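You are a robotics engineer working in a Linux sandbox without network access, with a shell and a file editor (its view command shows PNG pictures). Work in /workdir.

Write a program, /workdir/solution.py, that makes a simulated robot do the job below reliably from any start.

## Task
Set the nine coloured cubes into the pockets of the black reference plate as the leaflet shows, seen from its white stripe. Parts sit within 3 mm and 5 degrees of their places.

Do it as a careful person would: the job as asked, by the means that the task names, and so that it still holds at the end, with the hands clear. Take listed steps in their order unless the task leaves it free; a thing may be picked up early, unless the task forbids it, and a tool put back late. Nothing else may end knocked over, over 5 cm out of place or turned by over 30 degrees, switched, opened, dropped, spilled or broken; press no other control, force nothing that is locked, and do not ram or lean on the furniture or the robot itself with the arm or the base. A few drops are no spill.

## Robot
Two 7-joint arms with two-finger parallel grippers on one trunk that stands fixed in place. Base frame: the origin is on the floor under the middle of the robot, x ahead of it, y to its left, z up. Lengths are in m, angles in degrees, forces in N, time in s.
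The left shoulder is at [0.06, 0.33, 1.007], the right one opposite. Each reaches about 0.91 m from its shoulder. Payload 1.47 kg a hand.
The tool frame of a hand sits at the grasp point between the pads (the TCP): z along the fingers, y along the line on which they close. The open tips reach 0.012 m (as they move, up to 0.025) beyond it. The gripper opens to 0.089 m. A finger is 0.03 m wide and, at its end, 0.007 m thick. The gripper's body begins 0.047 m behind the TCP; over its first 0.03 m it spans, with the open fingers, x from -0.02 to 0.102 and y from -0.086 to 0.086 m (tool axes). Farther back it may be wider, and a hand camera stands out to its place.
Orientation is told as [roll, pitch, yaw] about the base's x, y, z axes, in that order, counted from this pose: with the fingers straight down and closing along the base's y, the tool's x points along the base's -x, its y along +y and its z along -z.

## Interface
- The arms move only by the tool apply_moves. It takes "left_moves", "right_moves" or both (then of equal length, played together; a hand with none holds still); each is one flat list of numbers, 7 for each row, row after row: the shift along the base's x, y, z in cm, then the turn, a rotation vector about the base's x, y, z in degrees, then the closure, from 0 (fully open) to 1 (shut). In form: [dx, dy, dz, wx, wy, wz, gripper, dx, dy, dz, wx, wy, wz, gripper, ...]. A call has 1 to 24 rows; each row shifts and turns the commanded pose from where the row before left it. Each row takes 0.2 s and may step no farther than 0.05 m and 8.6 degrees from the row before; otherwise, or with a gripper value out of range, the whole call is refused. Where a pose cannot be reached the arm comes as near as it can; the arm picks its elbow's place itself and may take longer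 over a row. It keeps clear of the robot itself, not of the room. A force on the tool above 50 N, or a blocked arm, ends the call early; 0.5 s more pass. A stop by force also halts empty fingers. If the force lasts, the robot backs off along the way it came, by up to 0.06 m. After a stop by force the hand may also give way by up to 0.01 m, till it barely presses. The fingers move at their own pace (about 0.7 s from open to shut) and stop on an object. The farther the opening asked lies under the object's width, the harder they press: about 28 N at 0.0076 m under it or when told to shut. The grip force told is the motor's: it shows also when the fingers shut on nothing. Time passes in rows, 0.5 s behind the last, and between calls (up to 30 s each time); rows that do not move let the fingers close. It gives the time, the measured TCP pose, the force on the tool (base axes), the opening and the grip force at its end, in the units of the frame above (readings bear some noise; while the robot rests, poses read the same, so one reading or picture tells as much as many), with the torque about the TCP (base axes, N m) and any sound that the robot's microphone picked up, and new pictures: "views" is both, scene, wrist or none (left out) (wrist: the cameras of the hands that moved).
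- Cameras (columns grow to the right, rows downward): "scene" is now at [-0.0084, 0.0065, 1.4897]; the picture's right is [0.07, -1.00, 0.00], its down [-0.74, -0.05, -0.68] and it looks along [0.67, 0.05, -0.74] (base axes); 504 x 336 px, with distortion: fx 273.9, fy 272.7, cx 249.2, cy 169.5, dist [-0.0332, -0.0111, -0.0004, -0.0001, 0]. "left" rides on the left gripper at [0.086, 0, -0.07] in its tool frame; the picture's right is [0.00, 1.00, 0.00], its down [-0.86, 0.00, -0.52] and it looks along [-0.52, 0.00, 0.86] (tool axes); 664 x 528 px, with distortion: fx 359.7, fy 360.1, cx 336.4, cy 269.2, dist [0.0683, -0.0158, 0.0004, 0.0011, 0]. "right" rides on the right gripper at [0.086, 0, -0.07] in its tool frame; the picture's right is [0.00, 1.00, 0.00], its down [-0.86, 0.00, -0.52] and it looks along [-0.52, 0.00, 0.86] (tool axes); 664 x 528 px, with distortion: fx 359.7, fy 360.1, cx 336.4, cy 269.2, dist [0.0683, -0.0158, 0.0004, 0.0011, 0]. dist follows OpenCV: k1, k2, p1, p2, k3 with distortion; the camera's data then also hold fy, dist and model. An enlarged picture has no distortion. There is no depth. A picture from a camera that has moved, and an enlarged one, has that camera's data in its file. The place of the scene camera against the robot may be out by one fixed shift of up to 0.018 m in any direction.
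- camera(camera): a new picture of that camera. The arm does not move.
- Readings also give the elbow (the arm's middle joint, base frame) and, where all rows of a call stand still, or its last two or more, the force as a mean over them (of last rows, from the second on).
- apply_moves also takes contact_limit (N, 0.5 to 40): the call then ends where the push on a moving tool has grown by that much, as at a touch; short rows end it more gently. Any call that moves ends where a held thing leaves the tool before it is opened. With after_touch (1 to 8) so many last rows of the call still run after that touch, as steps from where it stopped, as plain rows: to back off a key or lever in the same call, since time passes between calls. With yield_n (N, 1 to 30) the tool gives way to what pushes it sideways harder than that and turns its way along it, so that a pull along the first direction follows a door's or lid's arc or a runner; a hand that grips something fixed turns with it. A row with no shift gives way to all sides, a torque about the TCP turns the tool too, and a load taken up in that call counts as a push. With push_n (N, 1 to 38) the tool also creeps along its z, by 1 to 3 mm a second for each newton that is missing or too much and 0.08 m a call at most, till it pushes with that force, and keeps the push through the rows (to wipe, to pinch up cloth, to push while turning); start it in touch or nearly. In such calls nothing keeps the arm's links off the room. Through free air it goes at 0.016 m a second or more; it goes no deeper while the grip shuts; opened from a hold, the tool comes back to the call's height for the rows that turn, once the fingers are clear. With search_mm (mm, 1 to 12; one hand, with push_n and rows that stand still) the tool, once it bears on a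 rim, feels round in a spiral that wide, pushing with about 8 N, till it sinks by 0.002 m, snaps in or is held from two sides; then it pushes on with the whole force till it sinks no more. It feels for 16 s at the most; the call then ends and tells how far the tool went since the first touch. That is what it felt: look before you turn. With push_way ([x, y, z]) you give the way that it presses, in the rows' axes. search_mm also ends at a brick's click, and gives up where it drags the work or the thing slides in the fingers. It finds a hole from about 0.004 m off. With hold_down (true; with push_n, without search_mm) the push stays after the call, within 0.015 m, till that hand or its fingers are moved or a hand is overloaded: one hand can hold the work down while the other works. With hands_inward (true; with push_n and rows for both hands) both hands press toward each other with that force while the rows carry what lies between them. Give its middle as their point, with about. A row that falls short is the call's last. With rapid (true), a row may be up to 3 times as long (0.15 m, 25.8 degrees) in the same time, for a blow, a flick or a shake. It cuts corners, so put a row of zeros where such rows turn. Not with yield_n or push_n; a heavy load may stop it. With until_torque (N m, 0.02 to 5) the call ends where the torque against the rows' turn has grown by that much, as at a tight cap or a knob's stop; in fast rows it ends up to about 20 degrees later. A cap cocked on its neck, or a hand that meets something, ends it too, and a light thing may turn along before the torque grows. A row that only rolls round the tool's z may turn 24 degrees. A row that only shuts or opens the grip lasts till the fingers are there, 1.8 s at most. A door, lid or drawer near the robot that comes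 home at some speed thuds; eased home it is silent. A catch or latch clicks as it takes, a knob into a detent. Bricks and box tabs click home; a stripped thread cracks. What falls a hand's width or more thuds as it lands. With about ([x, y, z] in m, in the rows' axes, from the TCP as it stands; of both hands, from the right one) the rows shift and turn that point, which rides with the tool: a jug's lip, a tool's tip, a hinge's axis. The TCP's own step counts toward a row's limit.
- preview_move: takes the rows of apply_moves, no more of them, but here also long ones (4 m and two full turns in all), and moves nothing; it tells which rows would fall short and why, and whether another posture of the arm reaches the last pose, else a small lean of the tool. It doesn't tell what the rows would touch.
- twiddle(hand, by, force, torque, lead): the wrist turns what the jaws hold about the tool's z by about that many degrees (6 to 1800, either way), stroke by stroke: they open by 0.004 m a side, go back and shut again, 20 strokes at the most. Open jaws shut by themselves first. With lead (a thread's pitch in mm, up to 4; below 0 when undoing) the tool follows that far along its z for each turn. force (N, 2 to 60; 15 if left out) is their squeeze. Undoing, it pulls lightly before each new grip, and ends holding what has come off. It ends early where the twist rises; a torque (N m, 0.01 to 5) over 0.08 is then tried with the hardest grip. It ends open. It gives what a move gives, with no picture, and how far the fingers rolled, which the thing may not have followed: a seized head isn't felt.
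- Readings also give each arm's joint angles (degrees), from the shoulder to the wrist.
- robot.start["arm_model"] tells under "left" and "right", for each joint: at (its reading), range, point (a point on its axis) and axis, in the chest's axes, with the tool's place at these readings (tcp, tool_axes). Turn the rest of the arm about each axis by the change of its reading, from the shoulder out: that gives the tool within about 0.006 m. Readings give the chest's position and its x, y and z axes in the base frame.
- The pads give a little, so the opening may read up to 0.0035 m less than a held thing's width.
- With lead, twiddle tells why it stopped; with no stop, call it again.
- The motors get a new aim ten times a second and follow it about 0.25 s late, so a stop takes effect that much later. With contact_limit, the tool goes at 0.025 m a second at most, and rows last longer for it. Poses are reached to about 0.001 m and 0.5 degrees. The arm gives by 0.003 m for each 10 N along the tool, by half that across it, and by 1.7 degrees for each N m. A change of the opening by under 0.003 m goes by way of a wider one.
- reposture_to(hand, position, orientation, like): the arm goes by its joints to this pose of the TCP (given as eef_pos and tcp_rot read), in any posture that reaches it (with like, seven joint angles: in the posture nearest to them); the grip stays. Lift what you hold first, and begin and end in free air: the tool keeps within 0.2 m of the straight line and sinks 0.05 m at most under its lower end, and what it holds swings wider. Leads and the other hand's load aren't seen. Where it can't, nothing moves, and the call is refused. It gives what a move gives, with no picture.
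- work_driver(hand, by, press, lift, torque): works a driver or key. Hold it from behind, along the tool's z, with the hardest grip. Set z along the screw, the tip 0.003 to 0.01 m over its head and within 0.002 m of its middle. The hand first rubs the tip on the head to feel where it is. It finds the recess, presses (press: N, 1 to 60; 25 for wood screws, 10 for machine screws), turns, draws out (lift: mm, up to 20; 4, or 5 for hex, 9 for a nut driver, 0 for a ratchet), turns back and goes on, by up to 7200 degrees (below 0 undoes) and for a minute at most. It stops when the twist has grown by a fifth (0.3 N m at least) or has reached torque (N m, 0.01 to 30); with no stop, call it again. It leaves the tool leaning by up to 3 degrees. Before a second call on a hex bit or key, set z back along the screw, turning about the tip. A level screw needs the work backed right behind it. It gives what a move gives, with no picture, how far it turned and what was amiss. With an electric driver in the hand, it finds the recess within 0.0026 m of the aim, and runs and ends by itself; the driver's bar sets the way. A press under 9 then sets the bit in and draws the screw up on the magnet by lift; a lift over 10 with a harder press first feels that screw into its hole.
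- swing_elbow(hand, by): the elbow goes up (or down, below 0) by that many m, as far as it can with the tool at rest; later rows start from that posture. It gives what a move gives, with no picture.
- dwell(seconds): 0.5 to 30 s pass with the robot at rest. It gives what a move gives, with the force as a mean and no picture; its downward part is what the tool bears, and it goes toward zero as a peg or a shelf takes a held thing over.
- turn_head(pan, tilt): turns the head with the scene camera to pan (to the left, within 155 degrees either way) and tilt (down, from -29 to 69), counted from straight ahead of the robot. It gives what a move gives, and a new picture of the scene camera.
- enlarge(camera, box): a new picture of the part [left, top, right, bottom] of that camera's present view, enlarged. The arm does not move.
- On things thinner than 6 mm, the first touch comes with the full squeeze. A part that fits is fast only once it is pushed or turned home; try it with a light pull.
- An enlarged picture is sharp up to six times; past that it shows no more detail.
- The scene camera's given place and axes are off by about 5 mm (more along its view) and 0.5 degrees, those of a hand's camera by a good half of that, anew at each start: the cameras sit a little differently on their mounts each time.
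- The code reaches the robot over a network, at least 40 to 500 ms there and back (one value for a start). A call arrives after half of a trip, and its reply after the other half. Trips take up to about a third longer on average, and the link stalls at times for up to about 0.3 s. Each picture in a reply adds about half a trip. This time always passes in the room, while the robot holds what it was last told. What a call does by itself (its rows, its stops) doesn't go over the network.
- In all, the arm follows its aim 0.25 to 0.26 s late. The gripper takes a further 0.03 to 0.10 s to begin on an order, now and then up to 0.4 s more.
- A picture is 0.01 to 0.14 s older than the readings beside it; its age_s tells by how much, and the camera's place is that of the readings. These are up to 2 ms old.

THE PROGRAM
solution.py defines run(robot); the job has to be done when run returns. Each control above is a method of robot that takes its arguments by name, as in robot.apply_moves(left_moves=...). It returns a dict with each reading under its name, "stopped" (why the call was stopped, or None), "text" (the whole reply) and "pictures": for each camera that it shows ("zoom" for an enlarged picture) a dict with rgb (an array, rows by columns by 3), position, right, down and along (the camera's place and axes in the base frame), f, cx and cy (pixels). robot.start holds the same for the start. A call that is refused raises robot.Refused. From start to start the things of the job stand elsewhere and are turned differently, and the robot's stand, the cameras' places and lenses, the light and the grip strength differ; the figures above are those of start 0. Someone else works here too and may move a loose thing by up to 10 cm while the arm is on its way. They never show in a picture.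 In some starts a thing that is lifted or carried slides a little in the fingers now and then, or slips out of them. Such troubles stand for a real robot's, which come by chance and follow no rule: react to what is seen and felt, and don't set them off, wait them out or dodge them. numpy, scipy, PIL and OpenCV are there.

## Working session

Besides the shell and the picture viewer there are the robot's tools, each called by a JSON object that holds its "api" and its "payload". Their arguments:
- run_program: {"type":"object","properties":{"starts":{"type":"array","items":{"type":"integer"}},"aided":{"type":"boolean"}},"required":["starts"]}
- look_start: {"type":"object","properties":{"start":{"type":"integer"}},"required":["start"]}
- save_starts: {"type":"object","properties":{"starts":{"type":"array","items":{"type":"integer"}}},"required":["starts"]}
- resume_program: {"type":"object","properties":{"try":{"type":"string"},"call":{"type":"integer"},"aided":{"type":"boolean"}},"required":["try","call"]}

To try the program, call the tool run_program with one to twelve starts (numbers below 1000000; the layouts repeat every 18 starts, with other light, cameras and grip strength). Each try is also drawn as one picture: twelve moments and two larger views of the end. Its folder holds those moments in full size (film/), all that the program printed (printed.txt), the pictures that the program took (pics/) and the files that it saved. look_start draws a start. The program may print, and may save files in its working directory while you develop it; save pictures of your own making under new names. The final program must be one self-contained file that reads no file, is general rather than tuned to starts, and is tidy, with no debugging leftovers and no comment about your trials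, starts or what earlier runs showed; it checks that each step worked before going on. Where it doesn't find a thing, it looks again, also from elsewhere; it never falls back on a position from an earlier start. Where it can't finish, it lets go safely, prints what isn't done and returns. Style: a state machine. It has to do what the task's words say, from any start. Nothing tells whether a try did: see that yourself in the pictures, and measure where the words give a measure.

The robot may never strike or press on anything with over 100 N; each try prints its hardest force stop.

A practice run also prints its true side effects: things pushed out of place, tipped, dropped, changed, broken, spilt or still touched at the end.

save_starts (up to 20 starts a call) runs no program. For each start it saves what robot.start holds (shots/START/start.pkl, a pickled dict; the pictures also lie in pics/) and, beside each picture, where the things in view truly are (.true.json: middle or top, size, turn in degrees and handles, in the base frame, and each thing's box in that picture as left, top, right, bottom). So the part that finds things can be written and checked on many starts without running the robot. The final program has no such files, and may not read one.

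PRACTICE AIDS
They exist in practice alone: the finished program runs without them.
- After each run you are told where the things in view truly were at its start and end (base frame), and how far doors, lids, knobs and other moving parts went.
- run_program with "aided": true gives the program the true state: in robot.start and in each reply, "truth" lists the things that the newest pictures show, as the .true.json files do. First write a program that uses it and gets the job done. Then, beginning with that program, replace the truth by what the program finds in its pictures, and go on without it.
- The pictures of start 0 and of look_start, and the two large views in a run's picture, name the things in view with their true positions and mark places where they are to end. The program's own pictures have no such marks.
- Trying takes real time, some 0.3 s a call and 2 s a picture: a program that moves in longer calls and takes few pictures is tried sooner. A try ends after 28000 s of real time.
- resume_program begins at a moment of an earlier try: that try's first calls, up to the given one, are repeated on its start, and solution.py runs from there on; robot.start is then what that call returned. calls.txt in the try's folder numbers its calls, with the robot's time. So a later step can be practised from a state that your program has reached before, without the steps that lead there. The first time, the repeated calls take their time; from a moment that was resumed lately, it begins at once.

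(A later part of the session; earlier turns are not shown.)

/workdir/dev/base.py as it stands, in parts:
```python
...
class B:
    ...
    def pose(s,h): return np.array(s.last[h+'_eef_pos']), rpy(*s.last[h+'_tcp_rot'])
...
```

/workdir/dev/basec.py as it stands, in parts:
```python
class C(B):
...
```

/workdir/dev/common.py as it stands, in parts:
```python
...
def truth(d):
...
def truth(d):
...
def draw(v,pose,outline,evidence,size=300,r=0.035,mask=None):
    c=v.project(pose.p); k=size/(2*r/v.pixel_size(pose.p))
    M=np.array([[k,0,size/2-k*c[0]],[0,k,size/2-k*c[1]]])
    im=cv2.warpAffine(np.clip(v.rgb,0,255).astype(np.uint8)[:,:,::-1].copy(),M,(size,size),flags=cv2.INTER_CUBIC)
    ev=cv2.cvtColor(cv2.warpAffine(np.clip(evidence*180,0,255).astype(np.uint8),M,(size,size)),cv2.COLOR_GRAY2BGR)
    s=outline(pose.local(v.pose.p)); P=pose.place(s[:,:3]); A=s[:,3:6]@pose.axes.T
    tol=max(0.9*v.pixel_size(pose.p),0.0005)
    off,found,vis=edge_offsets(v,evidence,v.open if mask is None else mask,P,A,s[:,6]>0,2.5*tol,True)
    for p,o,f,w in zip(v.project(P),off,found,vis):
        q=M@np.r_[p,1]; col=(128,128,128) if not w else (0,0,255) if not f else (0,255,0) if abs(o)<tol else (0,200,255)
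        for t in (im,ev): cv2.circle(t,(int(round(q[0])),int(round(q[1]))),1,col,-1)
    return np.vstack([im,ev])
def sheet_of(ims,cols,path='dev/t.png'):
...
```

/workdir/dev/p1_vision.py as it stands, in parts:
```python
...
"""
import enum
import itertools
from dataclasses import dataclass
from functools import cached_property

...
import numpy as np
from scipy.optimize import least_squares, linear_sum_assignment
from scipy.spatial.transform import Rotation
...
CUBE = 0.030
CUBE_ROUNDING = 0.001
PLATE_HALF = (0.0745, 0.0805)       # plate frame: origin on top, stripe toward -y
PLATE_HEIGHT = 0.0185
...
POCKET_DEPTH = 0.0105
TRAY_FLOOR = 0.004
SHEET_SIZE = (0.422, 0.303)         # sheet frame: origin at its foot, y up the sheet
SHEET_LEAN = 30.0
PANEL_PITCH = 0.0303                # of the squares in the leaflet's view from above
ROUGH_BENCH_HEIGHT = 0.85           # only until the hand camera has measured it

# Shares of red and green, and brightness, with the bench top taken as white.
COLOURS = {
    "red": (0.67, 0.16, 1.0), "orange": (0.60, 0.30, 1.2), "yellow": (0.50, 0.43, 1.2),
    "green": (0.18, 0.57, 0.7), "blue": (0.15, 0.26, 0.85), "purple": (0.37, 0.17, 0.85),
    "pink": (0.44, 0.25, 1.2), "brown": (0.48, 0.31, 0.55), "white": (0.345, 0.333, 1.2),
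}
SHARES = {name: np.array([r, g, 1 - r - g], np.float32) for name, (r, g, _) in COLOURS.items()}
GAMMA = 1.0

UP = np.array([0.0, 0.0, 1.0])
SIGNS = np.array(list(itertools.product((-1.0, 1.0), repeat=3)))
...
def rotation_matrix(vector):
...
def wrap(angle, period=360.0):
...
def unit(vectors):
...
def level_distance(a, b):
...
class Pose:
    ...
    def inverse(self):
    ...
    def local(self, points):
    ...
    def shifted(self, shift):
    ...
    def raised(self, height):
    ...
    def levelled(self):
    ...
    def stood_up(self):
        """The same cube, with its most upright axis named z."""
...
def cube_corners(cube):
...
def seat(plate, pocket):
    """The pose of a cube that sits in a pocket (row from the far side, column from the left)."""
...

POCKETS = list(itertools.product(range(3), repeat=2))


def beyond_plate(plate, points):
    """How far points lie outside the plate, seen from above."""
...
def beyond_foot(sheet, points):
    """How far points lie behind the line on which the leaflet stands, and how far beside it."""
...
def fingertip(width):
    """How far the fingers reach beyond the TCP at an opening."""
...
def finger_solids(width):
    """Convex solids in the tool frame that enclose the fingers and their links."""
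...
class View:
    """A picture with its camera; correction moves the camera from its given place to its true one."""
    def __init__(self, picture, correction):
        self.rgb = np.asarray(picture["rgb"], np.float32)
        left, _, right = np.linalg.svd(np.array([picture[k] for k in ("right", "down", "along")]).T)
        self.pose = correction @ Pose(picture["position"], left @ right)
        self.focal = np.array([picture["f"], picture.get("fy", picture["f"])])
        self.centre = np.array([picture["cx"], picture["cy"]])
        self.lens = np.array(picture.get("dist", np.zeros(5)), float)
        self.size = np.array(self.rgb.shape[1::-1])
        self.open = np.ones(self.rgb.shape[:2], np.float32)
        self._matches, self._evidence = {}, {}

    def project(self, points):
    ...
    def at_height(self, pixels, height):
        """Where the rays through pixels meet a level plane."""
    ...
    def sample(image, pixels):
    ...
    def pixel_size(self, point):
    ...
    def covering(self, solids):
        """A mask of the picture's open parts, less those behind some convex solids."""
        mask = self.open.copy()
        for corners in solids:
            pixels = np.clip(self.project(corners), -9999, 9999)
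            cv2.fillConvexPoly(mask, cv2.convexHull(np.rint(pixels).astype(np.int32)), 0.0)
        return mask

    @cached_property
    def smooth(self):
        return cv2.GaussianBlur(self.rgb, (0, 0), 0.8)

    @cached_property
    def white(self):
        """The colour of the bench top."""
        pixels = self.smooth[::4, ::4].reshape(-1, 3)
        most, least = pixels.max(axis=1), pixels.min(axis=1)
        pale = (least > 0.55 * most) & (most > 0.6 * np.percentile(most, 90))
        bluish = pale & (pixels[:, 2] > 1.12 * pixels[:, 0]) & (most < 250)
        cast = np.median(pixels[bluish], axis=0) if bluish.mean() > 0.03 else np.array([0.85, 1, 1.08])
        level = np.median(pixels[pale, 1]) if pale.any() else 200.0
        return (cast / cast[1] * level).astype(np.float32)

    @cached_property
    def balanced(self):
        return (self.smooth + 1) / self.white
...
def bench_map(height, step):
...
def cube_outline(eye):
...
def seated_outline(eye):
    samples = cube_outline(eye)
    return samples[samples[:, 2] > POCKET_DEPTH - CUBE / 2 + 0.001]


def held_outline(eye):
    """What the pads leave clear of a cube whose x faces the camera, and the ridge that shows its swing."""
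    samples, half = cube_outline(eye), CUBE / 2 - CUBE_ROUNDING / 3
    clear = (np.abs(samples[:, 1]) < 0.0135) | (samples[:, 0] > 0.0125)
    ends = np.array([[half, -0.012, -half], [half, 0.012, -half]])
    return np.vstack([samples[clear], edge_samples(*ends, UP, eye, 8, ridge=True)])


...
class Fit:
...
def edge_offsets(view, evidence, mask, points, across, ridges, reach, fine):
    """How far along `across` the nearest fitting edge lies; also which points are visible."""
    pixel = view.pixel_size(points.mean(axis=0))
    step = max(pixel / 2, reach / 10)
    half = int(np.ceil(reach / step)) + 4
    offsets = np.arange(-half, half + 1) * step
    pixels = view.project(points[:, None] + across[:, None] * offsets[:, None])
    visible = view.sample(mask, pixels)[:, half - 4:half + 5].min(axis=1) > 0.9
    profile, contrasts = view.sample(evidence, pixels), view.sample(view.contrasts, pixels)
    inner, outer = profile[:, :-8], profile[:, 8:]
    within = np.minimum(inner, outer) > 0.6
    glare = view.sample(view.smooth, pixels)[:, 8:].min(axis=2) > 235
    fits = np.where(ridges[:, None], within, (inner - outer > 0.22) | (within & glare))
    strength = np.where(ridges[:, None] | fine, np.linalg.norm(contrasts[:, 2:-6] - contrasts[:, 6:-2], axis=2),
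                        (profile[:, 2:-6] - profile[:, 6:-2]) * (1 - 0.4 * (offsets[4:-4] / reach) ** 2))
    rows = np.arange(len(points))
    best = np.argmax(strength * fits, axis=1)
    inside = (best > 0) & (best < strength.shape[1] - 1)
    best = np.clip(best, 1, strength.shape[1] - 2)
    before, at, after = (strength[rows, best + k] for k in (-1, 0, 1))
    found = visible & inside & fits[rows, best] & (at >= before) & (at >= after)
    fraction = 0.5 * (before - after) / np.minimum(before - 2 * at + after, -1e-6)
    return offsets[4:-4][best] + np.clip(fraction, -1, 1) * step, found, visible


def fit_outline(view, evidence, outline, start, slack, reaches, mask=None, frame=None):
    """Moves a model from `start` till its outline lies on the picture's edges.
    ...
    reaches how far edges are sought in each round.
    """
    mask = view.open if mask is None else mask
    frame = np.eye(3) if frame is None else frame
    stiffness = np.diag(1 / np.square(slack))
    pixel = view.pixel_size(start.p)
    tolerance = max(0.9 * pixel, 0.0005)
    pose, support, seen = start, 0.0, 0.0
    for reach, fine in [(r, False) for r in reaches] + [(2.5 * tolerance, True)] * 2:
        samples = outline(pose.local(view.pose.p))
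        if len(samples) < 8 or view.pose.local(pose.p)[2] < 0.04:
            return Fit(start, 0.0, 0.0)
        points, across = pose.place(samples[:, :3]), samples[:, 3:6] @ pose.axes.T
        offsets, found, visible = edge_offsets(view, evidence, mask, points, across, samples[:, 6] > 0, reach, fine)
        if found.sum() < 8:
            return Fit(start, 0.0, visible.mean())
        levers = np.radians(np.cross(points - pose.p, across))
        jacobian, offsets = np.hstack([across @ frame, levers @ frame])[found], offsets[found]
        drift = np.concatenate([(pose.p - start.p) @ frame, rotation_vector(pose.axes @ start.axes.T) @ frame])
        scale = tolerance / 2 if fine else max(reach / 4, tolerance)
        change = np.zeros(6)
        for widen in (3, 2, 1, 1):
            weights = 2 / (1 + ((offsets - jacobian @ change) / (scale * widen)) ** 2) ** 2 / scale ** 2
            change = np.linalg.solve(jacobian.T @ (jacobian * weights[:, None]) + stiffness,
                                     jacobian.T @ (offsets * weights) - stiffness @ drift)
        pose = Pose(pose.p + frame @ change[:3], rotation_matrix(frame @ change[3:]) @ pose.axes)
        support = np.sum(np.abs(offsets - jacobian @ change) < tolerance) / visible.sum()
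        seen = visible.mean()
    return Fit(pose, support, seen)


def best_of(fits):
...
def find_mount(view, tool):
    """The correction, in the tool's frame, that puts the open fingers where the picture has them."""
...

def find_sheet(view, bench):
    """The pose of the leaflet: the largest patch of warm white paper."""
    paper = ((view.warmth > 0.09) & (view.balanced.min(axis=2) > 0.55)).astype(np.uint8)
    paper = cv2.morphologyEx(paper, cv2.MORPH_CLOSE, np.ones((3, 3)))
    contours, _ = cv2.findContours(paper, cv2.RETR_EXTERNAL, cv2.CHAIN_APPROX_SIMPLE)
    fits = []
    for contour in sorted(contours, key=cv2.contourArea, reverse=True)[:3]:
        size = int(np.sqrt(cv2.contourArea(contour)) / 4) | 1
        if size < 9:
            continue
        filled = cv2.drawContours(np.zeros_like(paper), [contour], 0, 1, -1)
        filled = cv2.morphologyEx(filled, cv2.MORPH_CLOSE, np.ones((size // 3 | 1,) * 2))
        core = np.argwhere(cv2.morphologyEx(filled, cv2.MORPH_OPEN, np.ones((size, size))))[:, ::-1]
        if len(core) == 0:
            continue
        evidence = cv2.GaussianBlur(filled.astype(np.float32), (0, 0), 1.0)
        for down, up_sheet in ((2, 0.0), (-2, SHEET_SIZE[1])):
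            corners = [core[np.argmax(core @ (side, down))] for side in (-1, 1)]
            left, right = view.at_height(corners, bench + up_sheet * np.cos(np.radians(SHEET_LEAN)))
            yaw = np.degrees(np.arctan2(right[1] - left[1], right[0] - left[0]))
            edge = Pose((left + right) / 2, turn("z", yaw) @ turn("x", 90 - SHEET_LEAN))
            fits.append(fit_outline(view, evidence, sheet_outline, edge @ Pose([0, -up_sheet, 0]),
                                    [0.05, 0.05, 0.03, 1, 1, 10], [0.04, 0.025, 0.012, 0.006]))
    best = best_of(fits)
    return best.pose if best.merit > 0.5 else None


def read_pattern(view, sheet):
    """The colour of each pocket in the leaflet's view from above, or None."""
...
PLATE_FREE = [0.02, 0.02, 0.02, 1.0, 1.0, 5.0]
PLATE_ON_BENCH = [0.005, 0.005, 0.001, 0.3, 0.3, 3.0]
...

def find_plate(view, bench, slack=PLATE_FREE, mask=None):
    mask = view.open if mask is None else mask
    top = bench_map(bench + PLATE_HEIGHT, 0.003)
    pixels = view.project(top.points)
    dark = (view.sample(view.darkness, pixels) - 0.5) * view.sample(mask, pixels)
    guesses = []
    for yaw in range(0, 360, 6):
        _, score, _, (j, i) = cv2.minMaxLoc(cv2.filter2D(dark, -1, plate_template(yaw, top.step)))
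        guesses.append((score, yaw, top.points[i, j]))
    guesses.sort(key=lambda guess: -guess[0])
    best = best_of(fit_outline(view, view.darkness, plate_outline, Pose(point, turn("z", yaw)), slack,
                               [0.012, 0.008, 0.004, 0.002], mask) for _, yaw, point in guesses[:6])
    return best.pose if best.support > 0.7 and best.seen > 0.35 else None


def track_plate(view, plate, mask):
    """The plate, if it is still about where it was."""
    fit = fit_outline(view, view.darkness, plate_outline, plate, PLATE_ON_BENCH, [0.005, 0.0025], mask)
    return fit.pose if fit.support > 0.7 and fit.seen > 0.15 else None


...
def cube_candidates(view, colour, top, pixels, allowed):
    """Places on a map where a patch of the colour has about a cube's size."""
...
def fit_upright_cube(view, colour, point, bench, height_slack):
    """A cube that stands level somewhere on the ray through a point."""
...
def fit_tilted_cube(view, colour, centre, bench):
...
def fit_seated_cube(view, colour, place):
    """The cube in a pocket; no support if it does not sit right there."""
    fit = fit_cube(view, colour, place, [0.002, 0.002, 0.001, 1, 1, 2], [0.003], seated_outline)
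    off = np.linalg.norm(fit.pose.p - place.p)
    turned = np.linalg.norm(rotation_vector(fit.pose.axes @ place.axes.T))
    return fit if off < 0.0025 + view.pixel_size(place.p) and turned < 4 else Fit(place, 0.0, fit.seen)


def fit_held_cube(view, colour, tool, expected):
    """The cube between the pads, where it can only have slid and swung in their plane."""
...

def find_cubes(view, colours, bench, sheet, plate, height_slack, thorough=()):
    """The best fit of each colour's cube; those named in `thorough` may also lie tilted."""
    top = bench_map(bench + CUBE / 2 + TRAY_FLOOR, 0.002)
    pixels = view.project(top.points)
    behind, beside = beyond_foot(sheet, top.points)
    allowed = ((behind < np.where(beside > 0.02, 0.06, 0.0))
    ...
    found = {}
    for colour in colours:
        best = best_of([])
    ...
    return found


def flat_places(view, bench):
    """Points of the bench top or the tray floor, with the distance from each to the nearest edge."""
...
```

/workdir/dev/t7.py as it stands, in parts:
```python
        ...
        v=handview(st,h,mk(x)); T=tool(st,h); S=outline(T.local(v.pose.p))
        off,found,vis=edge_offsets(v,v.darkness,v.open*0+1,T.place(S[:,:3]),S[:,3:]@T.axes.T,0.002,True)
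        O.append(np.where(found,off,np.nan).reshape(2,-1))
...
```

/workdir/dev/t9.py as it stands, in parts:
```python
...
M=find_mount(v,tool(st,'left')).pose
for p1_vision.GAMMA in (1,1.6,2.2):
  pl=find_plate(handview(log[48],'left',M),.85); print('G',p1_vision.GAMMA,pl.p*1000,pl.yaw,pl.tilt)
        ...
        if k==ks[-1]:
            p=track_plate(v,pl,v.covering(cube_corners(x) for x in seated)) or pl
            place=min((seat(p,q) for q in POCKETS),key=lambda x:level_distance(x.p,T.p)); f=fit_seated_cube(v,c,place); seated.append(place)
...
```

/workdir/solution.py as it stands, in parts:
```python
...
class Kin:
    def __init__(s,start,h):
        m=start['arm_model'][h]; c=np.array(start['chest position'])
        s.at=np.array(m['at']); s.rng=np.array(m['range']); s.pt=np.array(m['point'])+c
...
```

```bash
cd /workdir; python - <<'E'
s=open('dev/p1_vision.py').read()
s=s.replace("GAMMA = 1.0\n\nUP = np.array","GAMMA = 1.7                         # edges are unbiased in light, not in picture values\n\nUP = np.array")
s=s.replace("ROUGH_BENCH_HEIGHT = 0.85           # only until the hand camera has measured it\n","")
s=s.replace('''    samples, half = cube_outline(eye), CUBE / 2 - CUBE_ROUNDING / 3
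''','''    samples = cube_outline(eye)
''').replace("ends = np.array([[half, -0.012, -half], [half, 0.012, -half]])","ends = np.array([(CUBE / 2 - CUBE_ROUNDING, y, -CUBE / 2) for y in (-0.012, 0.012)])")
# sheet without a bench height
s=s.replace("def find_sheet(view, bench):","def find_sheet(view):")
s=s.replace('''            left, right = view.at_height(corners, bench + up_sheet * np.cos(np.radians(SHEET_LEAN)))
''','''            rays = view.at_height(corners, view.pose.p[2] - 1) - view.pose.p
            left, right = view.pose.p + rays * SHEET_SIZE[0] / max(level_distance(*rays), 0.01)
''')
# colour mask for the plate
s=s.replace('''    @cached_property
    def contrasts(self):''','''    @cached_property
    def colourless(self):
        """A mask of the picture's parts that are clear of the coloured cubes."""
        most, least = self.balanced.max(axis=2), self.balanced.min(axis=2)
        coloured = cv2.morphologyEx(np.uint8((most - least > 0.12) & (least < 0.68 * most)), cv2.MORPH_OPEN,
                                    np.ones((3, 3)))
        return 1 - cv2.dilate(coloured, np.ones((3, 3))).astype(np.float32)

    @cached_property
    def contrasts(self):''')
s=s.replace('''def find_plate(view, bench, slack=PLATE_FREE, mask=None):
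    mask = view.open if mask is None else mask
''','''def find_plate(view, bench, slack):
    mask = view.open * view.colourless
''')
s=s.replace('''def track_plate(view, plate, mask):
    """The plate, if it is still about where it was."""
    fit = fit_outline(view, view.darkness, plate_outline, plate, PLATE_ON_BENCH, [0.005, 0.0025], mask)''','''def track_plate(view, plate):
    """The plate, if it is still about where it was."""
    fit = fit_outline(view, view.darkness, plate_outline, plate, PLATE_ON_BENCH, [0.008, 0.004, 0.002],
                      view.open * view.colourless)''')
old=s[s.index("def find_cubes("):s.index("def flat_places(")]
new='''def find_cubes(view, colours, bench, sheet, plate, height_slack, thorough=(), ruled_out=()):
    """The best fit of each colour's cube; those named in `thorough` may also lie tilted."""
    top = bench_map(bench + CUBE / 2 + TRAY_FLOOR, 0.002)
    pixels = view.project(top.points)
    behind, beside = beyond_foot(sheet, top.points)
    on_bench = ((behind < np.where(beside > 0.02, 0.08, 0.01))
                & (level_distance(top.points, view.pose.p) < 2.2 * (view.pose.p[2] - bench)))
    found = {}
    for colour in colours:
        allowed = on_bench.copy()
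        for point in (point for name, point in ruled_out if name == colour):
            allowed &= level_distance(top.points, point) > CUBE
        best = best_of([])
        for point in cube_candidates(view, colour, top, pixels, allowed):
            fit = best_of([])
            if beyond_plate(plate, point) < 0:
                places = sorted((seat(plate, p) for p in POCKETS), key=lambda s: level_distance(s.p, point))
                fit = best_of(fit_seated_cube(view, colour, place) for place in places[:2])
            if fit.support < 0.7:
                fit = best_of([fit, fit_upright_cube(view, colour, point, bench, height_slack)])
            if colour in thorough and fit.support < 0.85:
                tilted = fit_tilted_cube(view, colour, fit.pose.p if fit.support else point, bench)
                fit = tilted if tilted.merit > fit.merit + 0.12 else fit
            best = best_of([best, fit])
            if best.merit > 0.85:
                break
        found[colour] = Fit(best.pose.stood_up(), best.support, best.seen)
    return found


'''
s=s.replace(old,new)
open('dev/p1_vision.py','w').write(s)
E
cat > dev/t8.py <<'E'
from common import *
ims=[]
for s in range(1,10):
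    log=pickle.load(open(f'runs/006_start{s}/log.pkl','rb')); tp,tc=truth(log[0])
    sh0=find_sheet(View(log[0]['pictures']['scene'],Pose()))
    v=View(log[2]['pictures']['zoom'],Pose()); C=Pose(tp.p-find_plate(v,sh0.p[2],PLATE_FREE).p)
    sheet=find_sheet(View(log[1]['pictures']['zoom'],C))
    v=View(log[1]['pictures']['zoom'],C)
    f=find_cubes(v,COLOURS,.85,sheet,tp,0.002)
    E=np.array([x.pose.p-min(tc,key=lambda q:np.linalg.norm(q.p-x.pose.p)).p for x in f.values()])*1000
    print(s,(C@sh0).p*1000,sheet.p*1000,'mean',E.mean(0),'sd',E.std(0),'%.2f'%min(x.merit for x in f.values()))
    if s in (1,4,5,8):
        v=View(log[3]['pictures']['zoom'],C); P,room=flat_places(v,.85); im=np.array(log[3]['pictures']['zoom']['rgb'])[:,:,::-1].copy(); im=cv2.resize(im,None,fx=1.6,fy=1.6)
        for p,r in zip(v.project(P),room):
            if r>.022: cv2.circle(im,tuple(int(a) for a in p*1.6),1,(0,0,255) if r>.028 else (0,255,255),-1)
        ims.append(im)
sheet_of(ims,2)
E
python dev/t8.py; python - <<'E'
import json,glob
for s in (4,5):
    for f in sorted(glob.glob(f'/workdir/shots/{s}/pics/*scene*.true.json')):
        T=json.load(open(f)); T=T if isinstance(T,list) else T.get('things',T)
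        print([(t['name'],t.get('centre',t.get('top')),t.get('size'),t.get('yaw')) for t in T if 'cube' not in t['name']])
E
```

```text
1 [661.5 146.3 861.1] [661.3 145.6 859.1] mean [ 1.  -4.4  0. ] sd [2.  2.1 2.1] 0.76
2 [711.5  -1.1 855.6] [711.9  -1.9 853.4] mean [-0.6 -1.6 -0.3] sd [1.8 0.5 1.7] 0.78
3 [694.4  57.2 862.2] [695.3  56.5 859.7] mean [ 0.7 -3.4 -0.2] sd [2.5 0.9 2.1] 0.69
4 [608.6 140.7 859.9] [608.9 140.  857.7] mean [ 1.9 -4.  -0.6] sd [1.8 1.1 2. ] 0.74
5 [812.5 -62.4 859.7] [805.9 -68.4 858.6] mean [-3.  -5.1  0.7] sd [4.3 9.4 1.8] 0.48
6 [749.3  27.7 863.9] [748.7  26.5 862.2] mean [-0.2 -3.8 -0.9] sd [3.5 1.5 1.8] 0.63
7 [760.7 -58.9 862.5] [761.  -59.7 860. ] mean [-5.2 -4.7 -0.2] sd [3.5 2.3 2.1] 0.67
8 [815.3 -19.7 860.5] [815.3 -20.4 858.4] mean [-0.2 -3.5  1.7] sd [7.6 3.  6.2] 0.65
9 [663.4  33.6 859. ] [664.   32.9 856.7] mean [ 1.3 -5.  -0.4] sd [2.7 1.7 2.5] 0.76
[('reference plate', [0.479, 0.325, 0.859], [0.149, 0.161, 0.019], -33.0), ('shallow tray', [0.485, 0.015, 0.857], [0.225, 0.175, 0.014], -90.0), ('electric screwdriver', [0.641, -0.211, 0.938], [0.043, 0.019, 0.16], 72.0), ('screwdriver stand', [0.647, -0.193, 0.889], [0.09, 0.056, 0.077], -108.0), ('leaflet', [0.706, 0.146, 0.983], [0.42, 0.193, 0.265], -88.0)]
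[('reference plate', [0.694, 0.15, 0.859], [0.149, 0.161, 0.019], -172.0)]
```

View /workdir/dev/t.png

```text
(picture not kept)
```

```bash
cd /workdir; cat > dev/t8.py <<'E'
from common import *
import p1_vision
for p1_vision.GAMMA in (1.0,1.35,1.7):
  M={c:[] for c in COLOURS}; Y={c:[] for c in COLOURS}
  for s in range(1,10):
    log=pickle.load(open(f'runs/006_start{s}/log.pkl','rb')); tp,tc=truth(log[0])
    v=View(log[2]['pictures']['zoom'],Pose()); C=Pose(tp.p-find_plate(v,.85,PLATE_FREE).p)
    sheet=find_sheet(View(log[1]['pictures']['zoom'],C))
    fs=[find_cubes(View(log[k]['pictures']['zoom'],C),COLOURS,.85,sheet,tp,0.002) for k in (2,3)]
    for c in COLOURS:
        x=best_of(f[c] for f in fs); n=min(tc,key=lambda q:np.linalg.norm(q.p-x.pose.p))
        M[c].append(x.merit); Y[c].append(np.linalg.norm(n.p-x.pose.p)*1000)
  print(p1_vision.GAMMA,' | '.join('%s %.2f/%.2f e%.0f'%(c[:2],min(M[c]),np.median(M[c]),max(Y[c])) for c in COLOURS))
E
python dev/t8.py
```

```text
1.0 re 0.96/1.00 e11 | or 0.78/1.00 e8 | ye 0.93/1.00 e7 | gr 0.89/1.00 e8 | bl 0.87/1.00 e7 | pu 0.81/1.00 e8 | pi 0.98/1.00 e12 | br 0.74/1.00 e7 | wh 0.67/0.91 e12
1.35 re 0.80/0.96 e11 | or 0.72/1.00 e7 | ye 0.91/1.00 e7 | gr 0.81/1.00 e8 | bl 0.76/1.00 e7 | pu 0.78/0.93 e8 | pi 0.93/0.98 e12 | br 0.74/0.98 e9 | wh 0.72/0.87 e12
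1.7 re 0.63/0.91 e9 | or 0.74/1.00 e7 | ye 0.93/1.00 e7 | gr 0.78/0.94 e8 | bl 0.70/0.98 e7 | pu 0.78/0.83 e8 | pi 0.83/0.94 e12 | br 0.70/0.89 e53 | wh 0.70/0.85 e12
```

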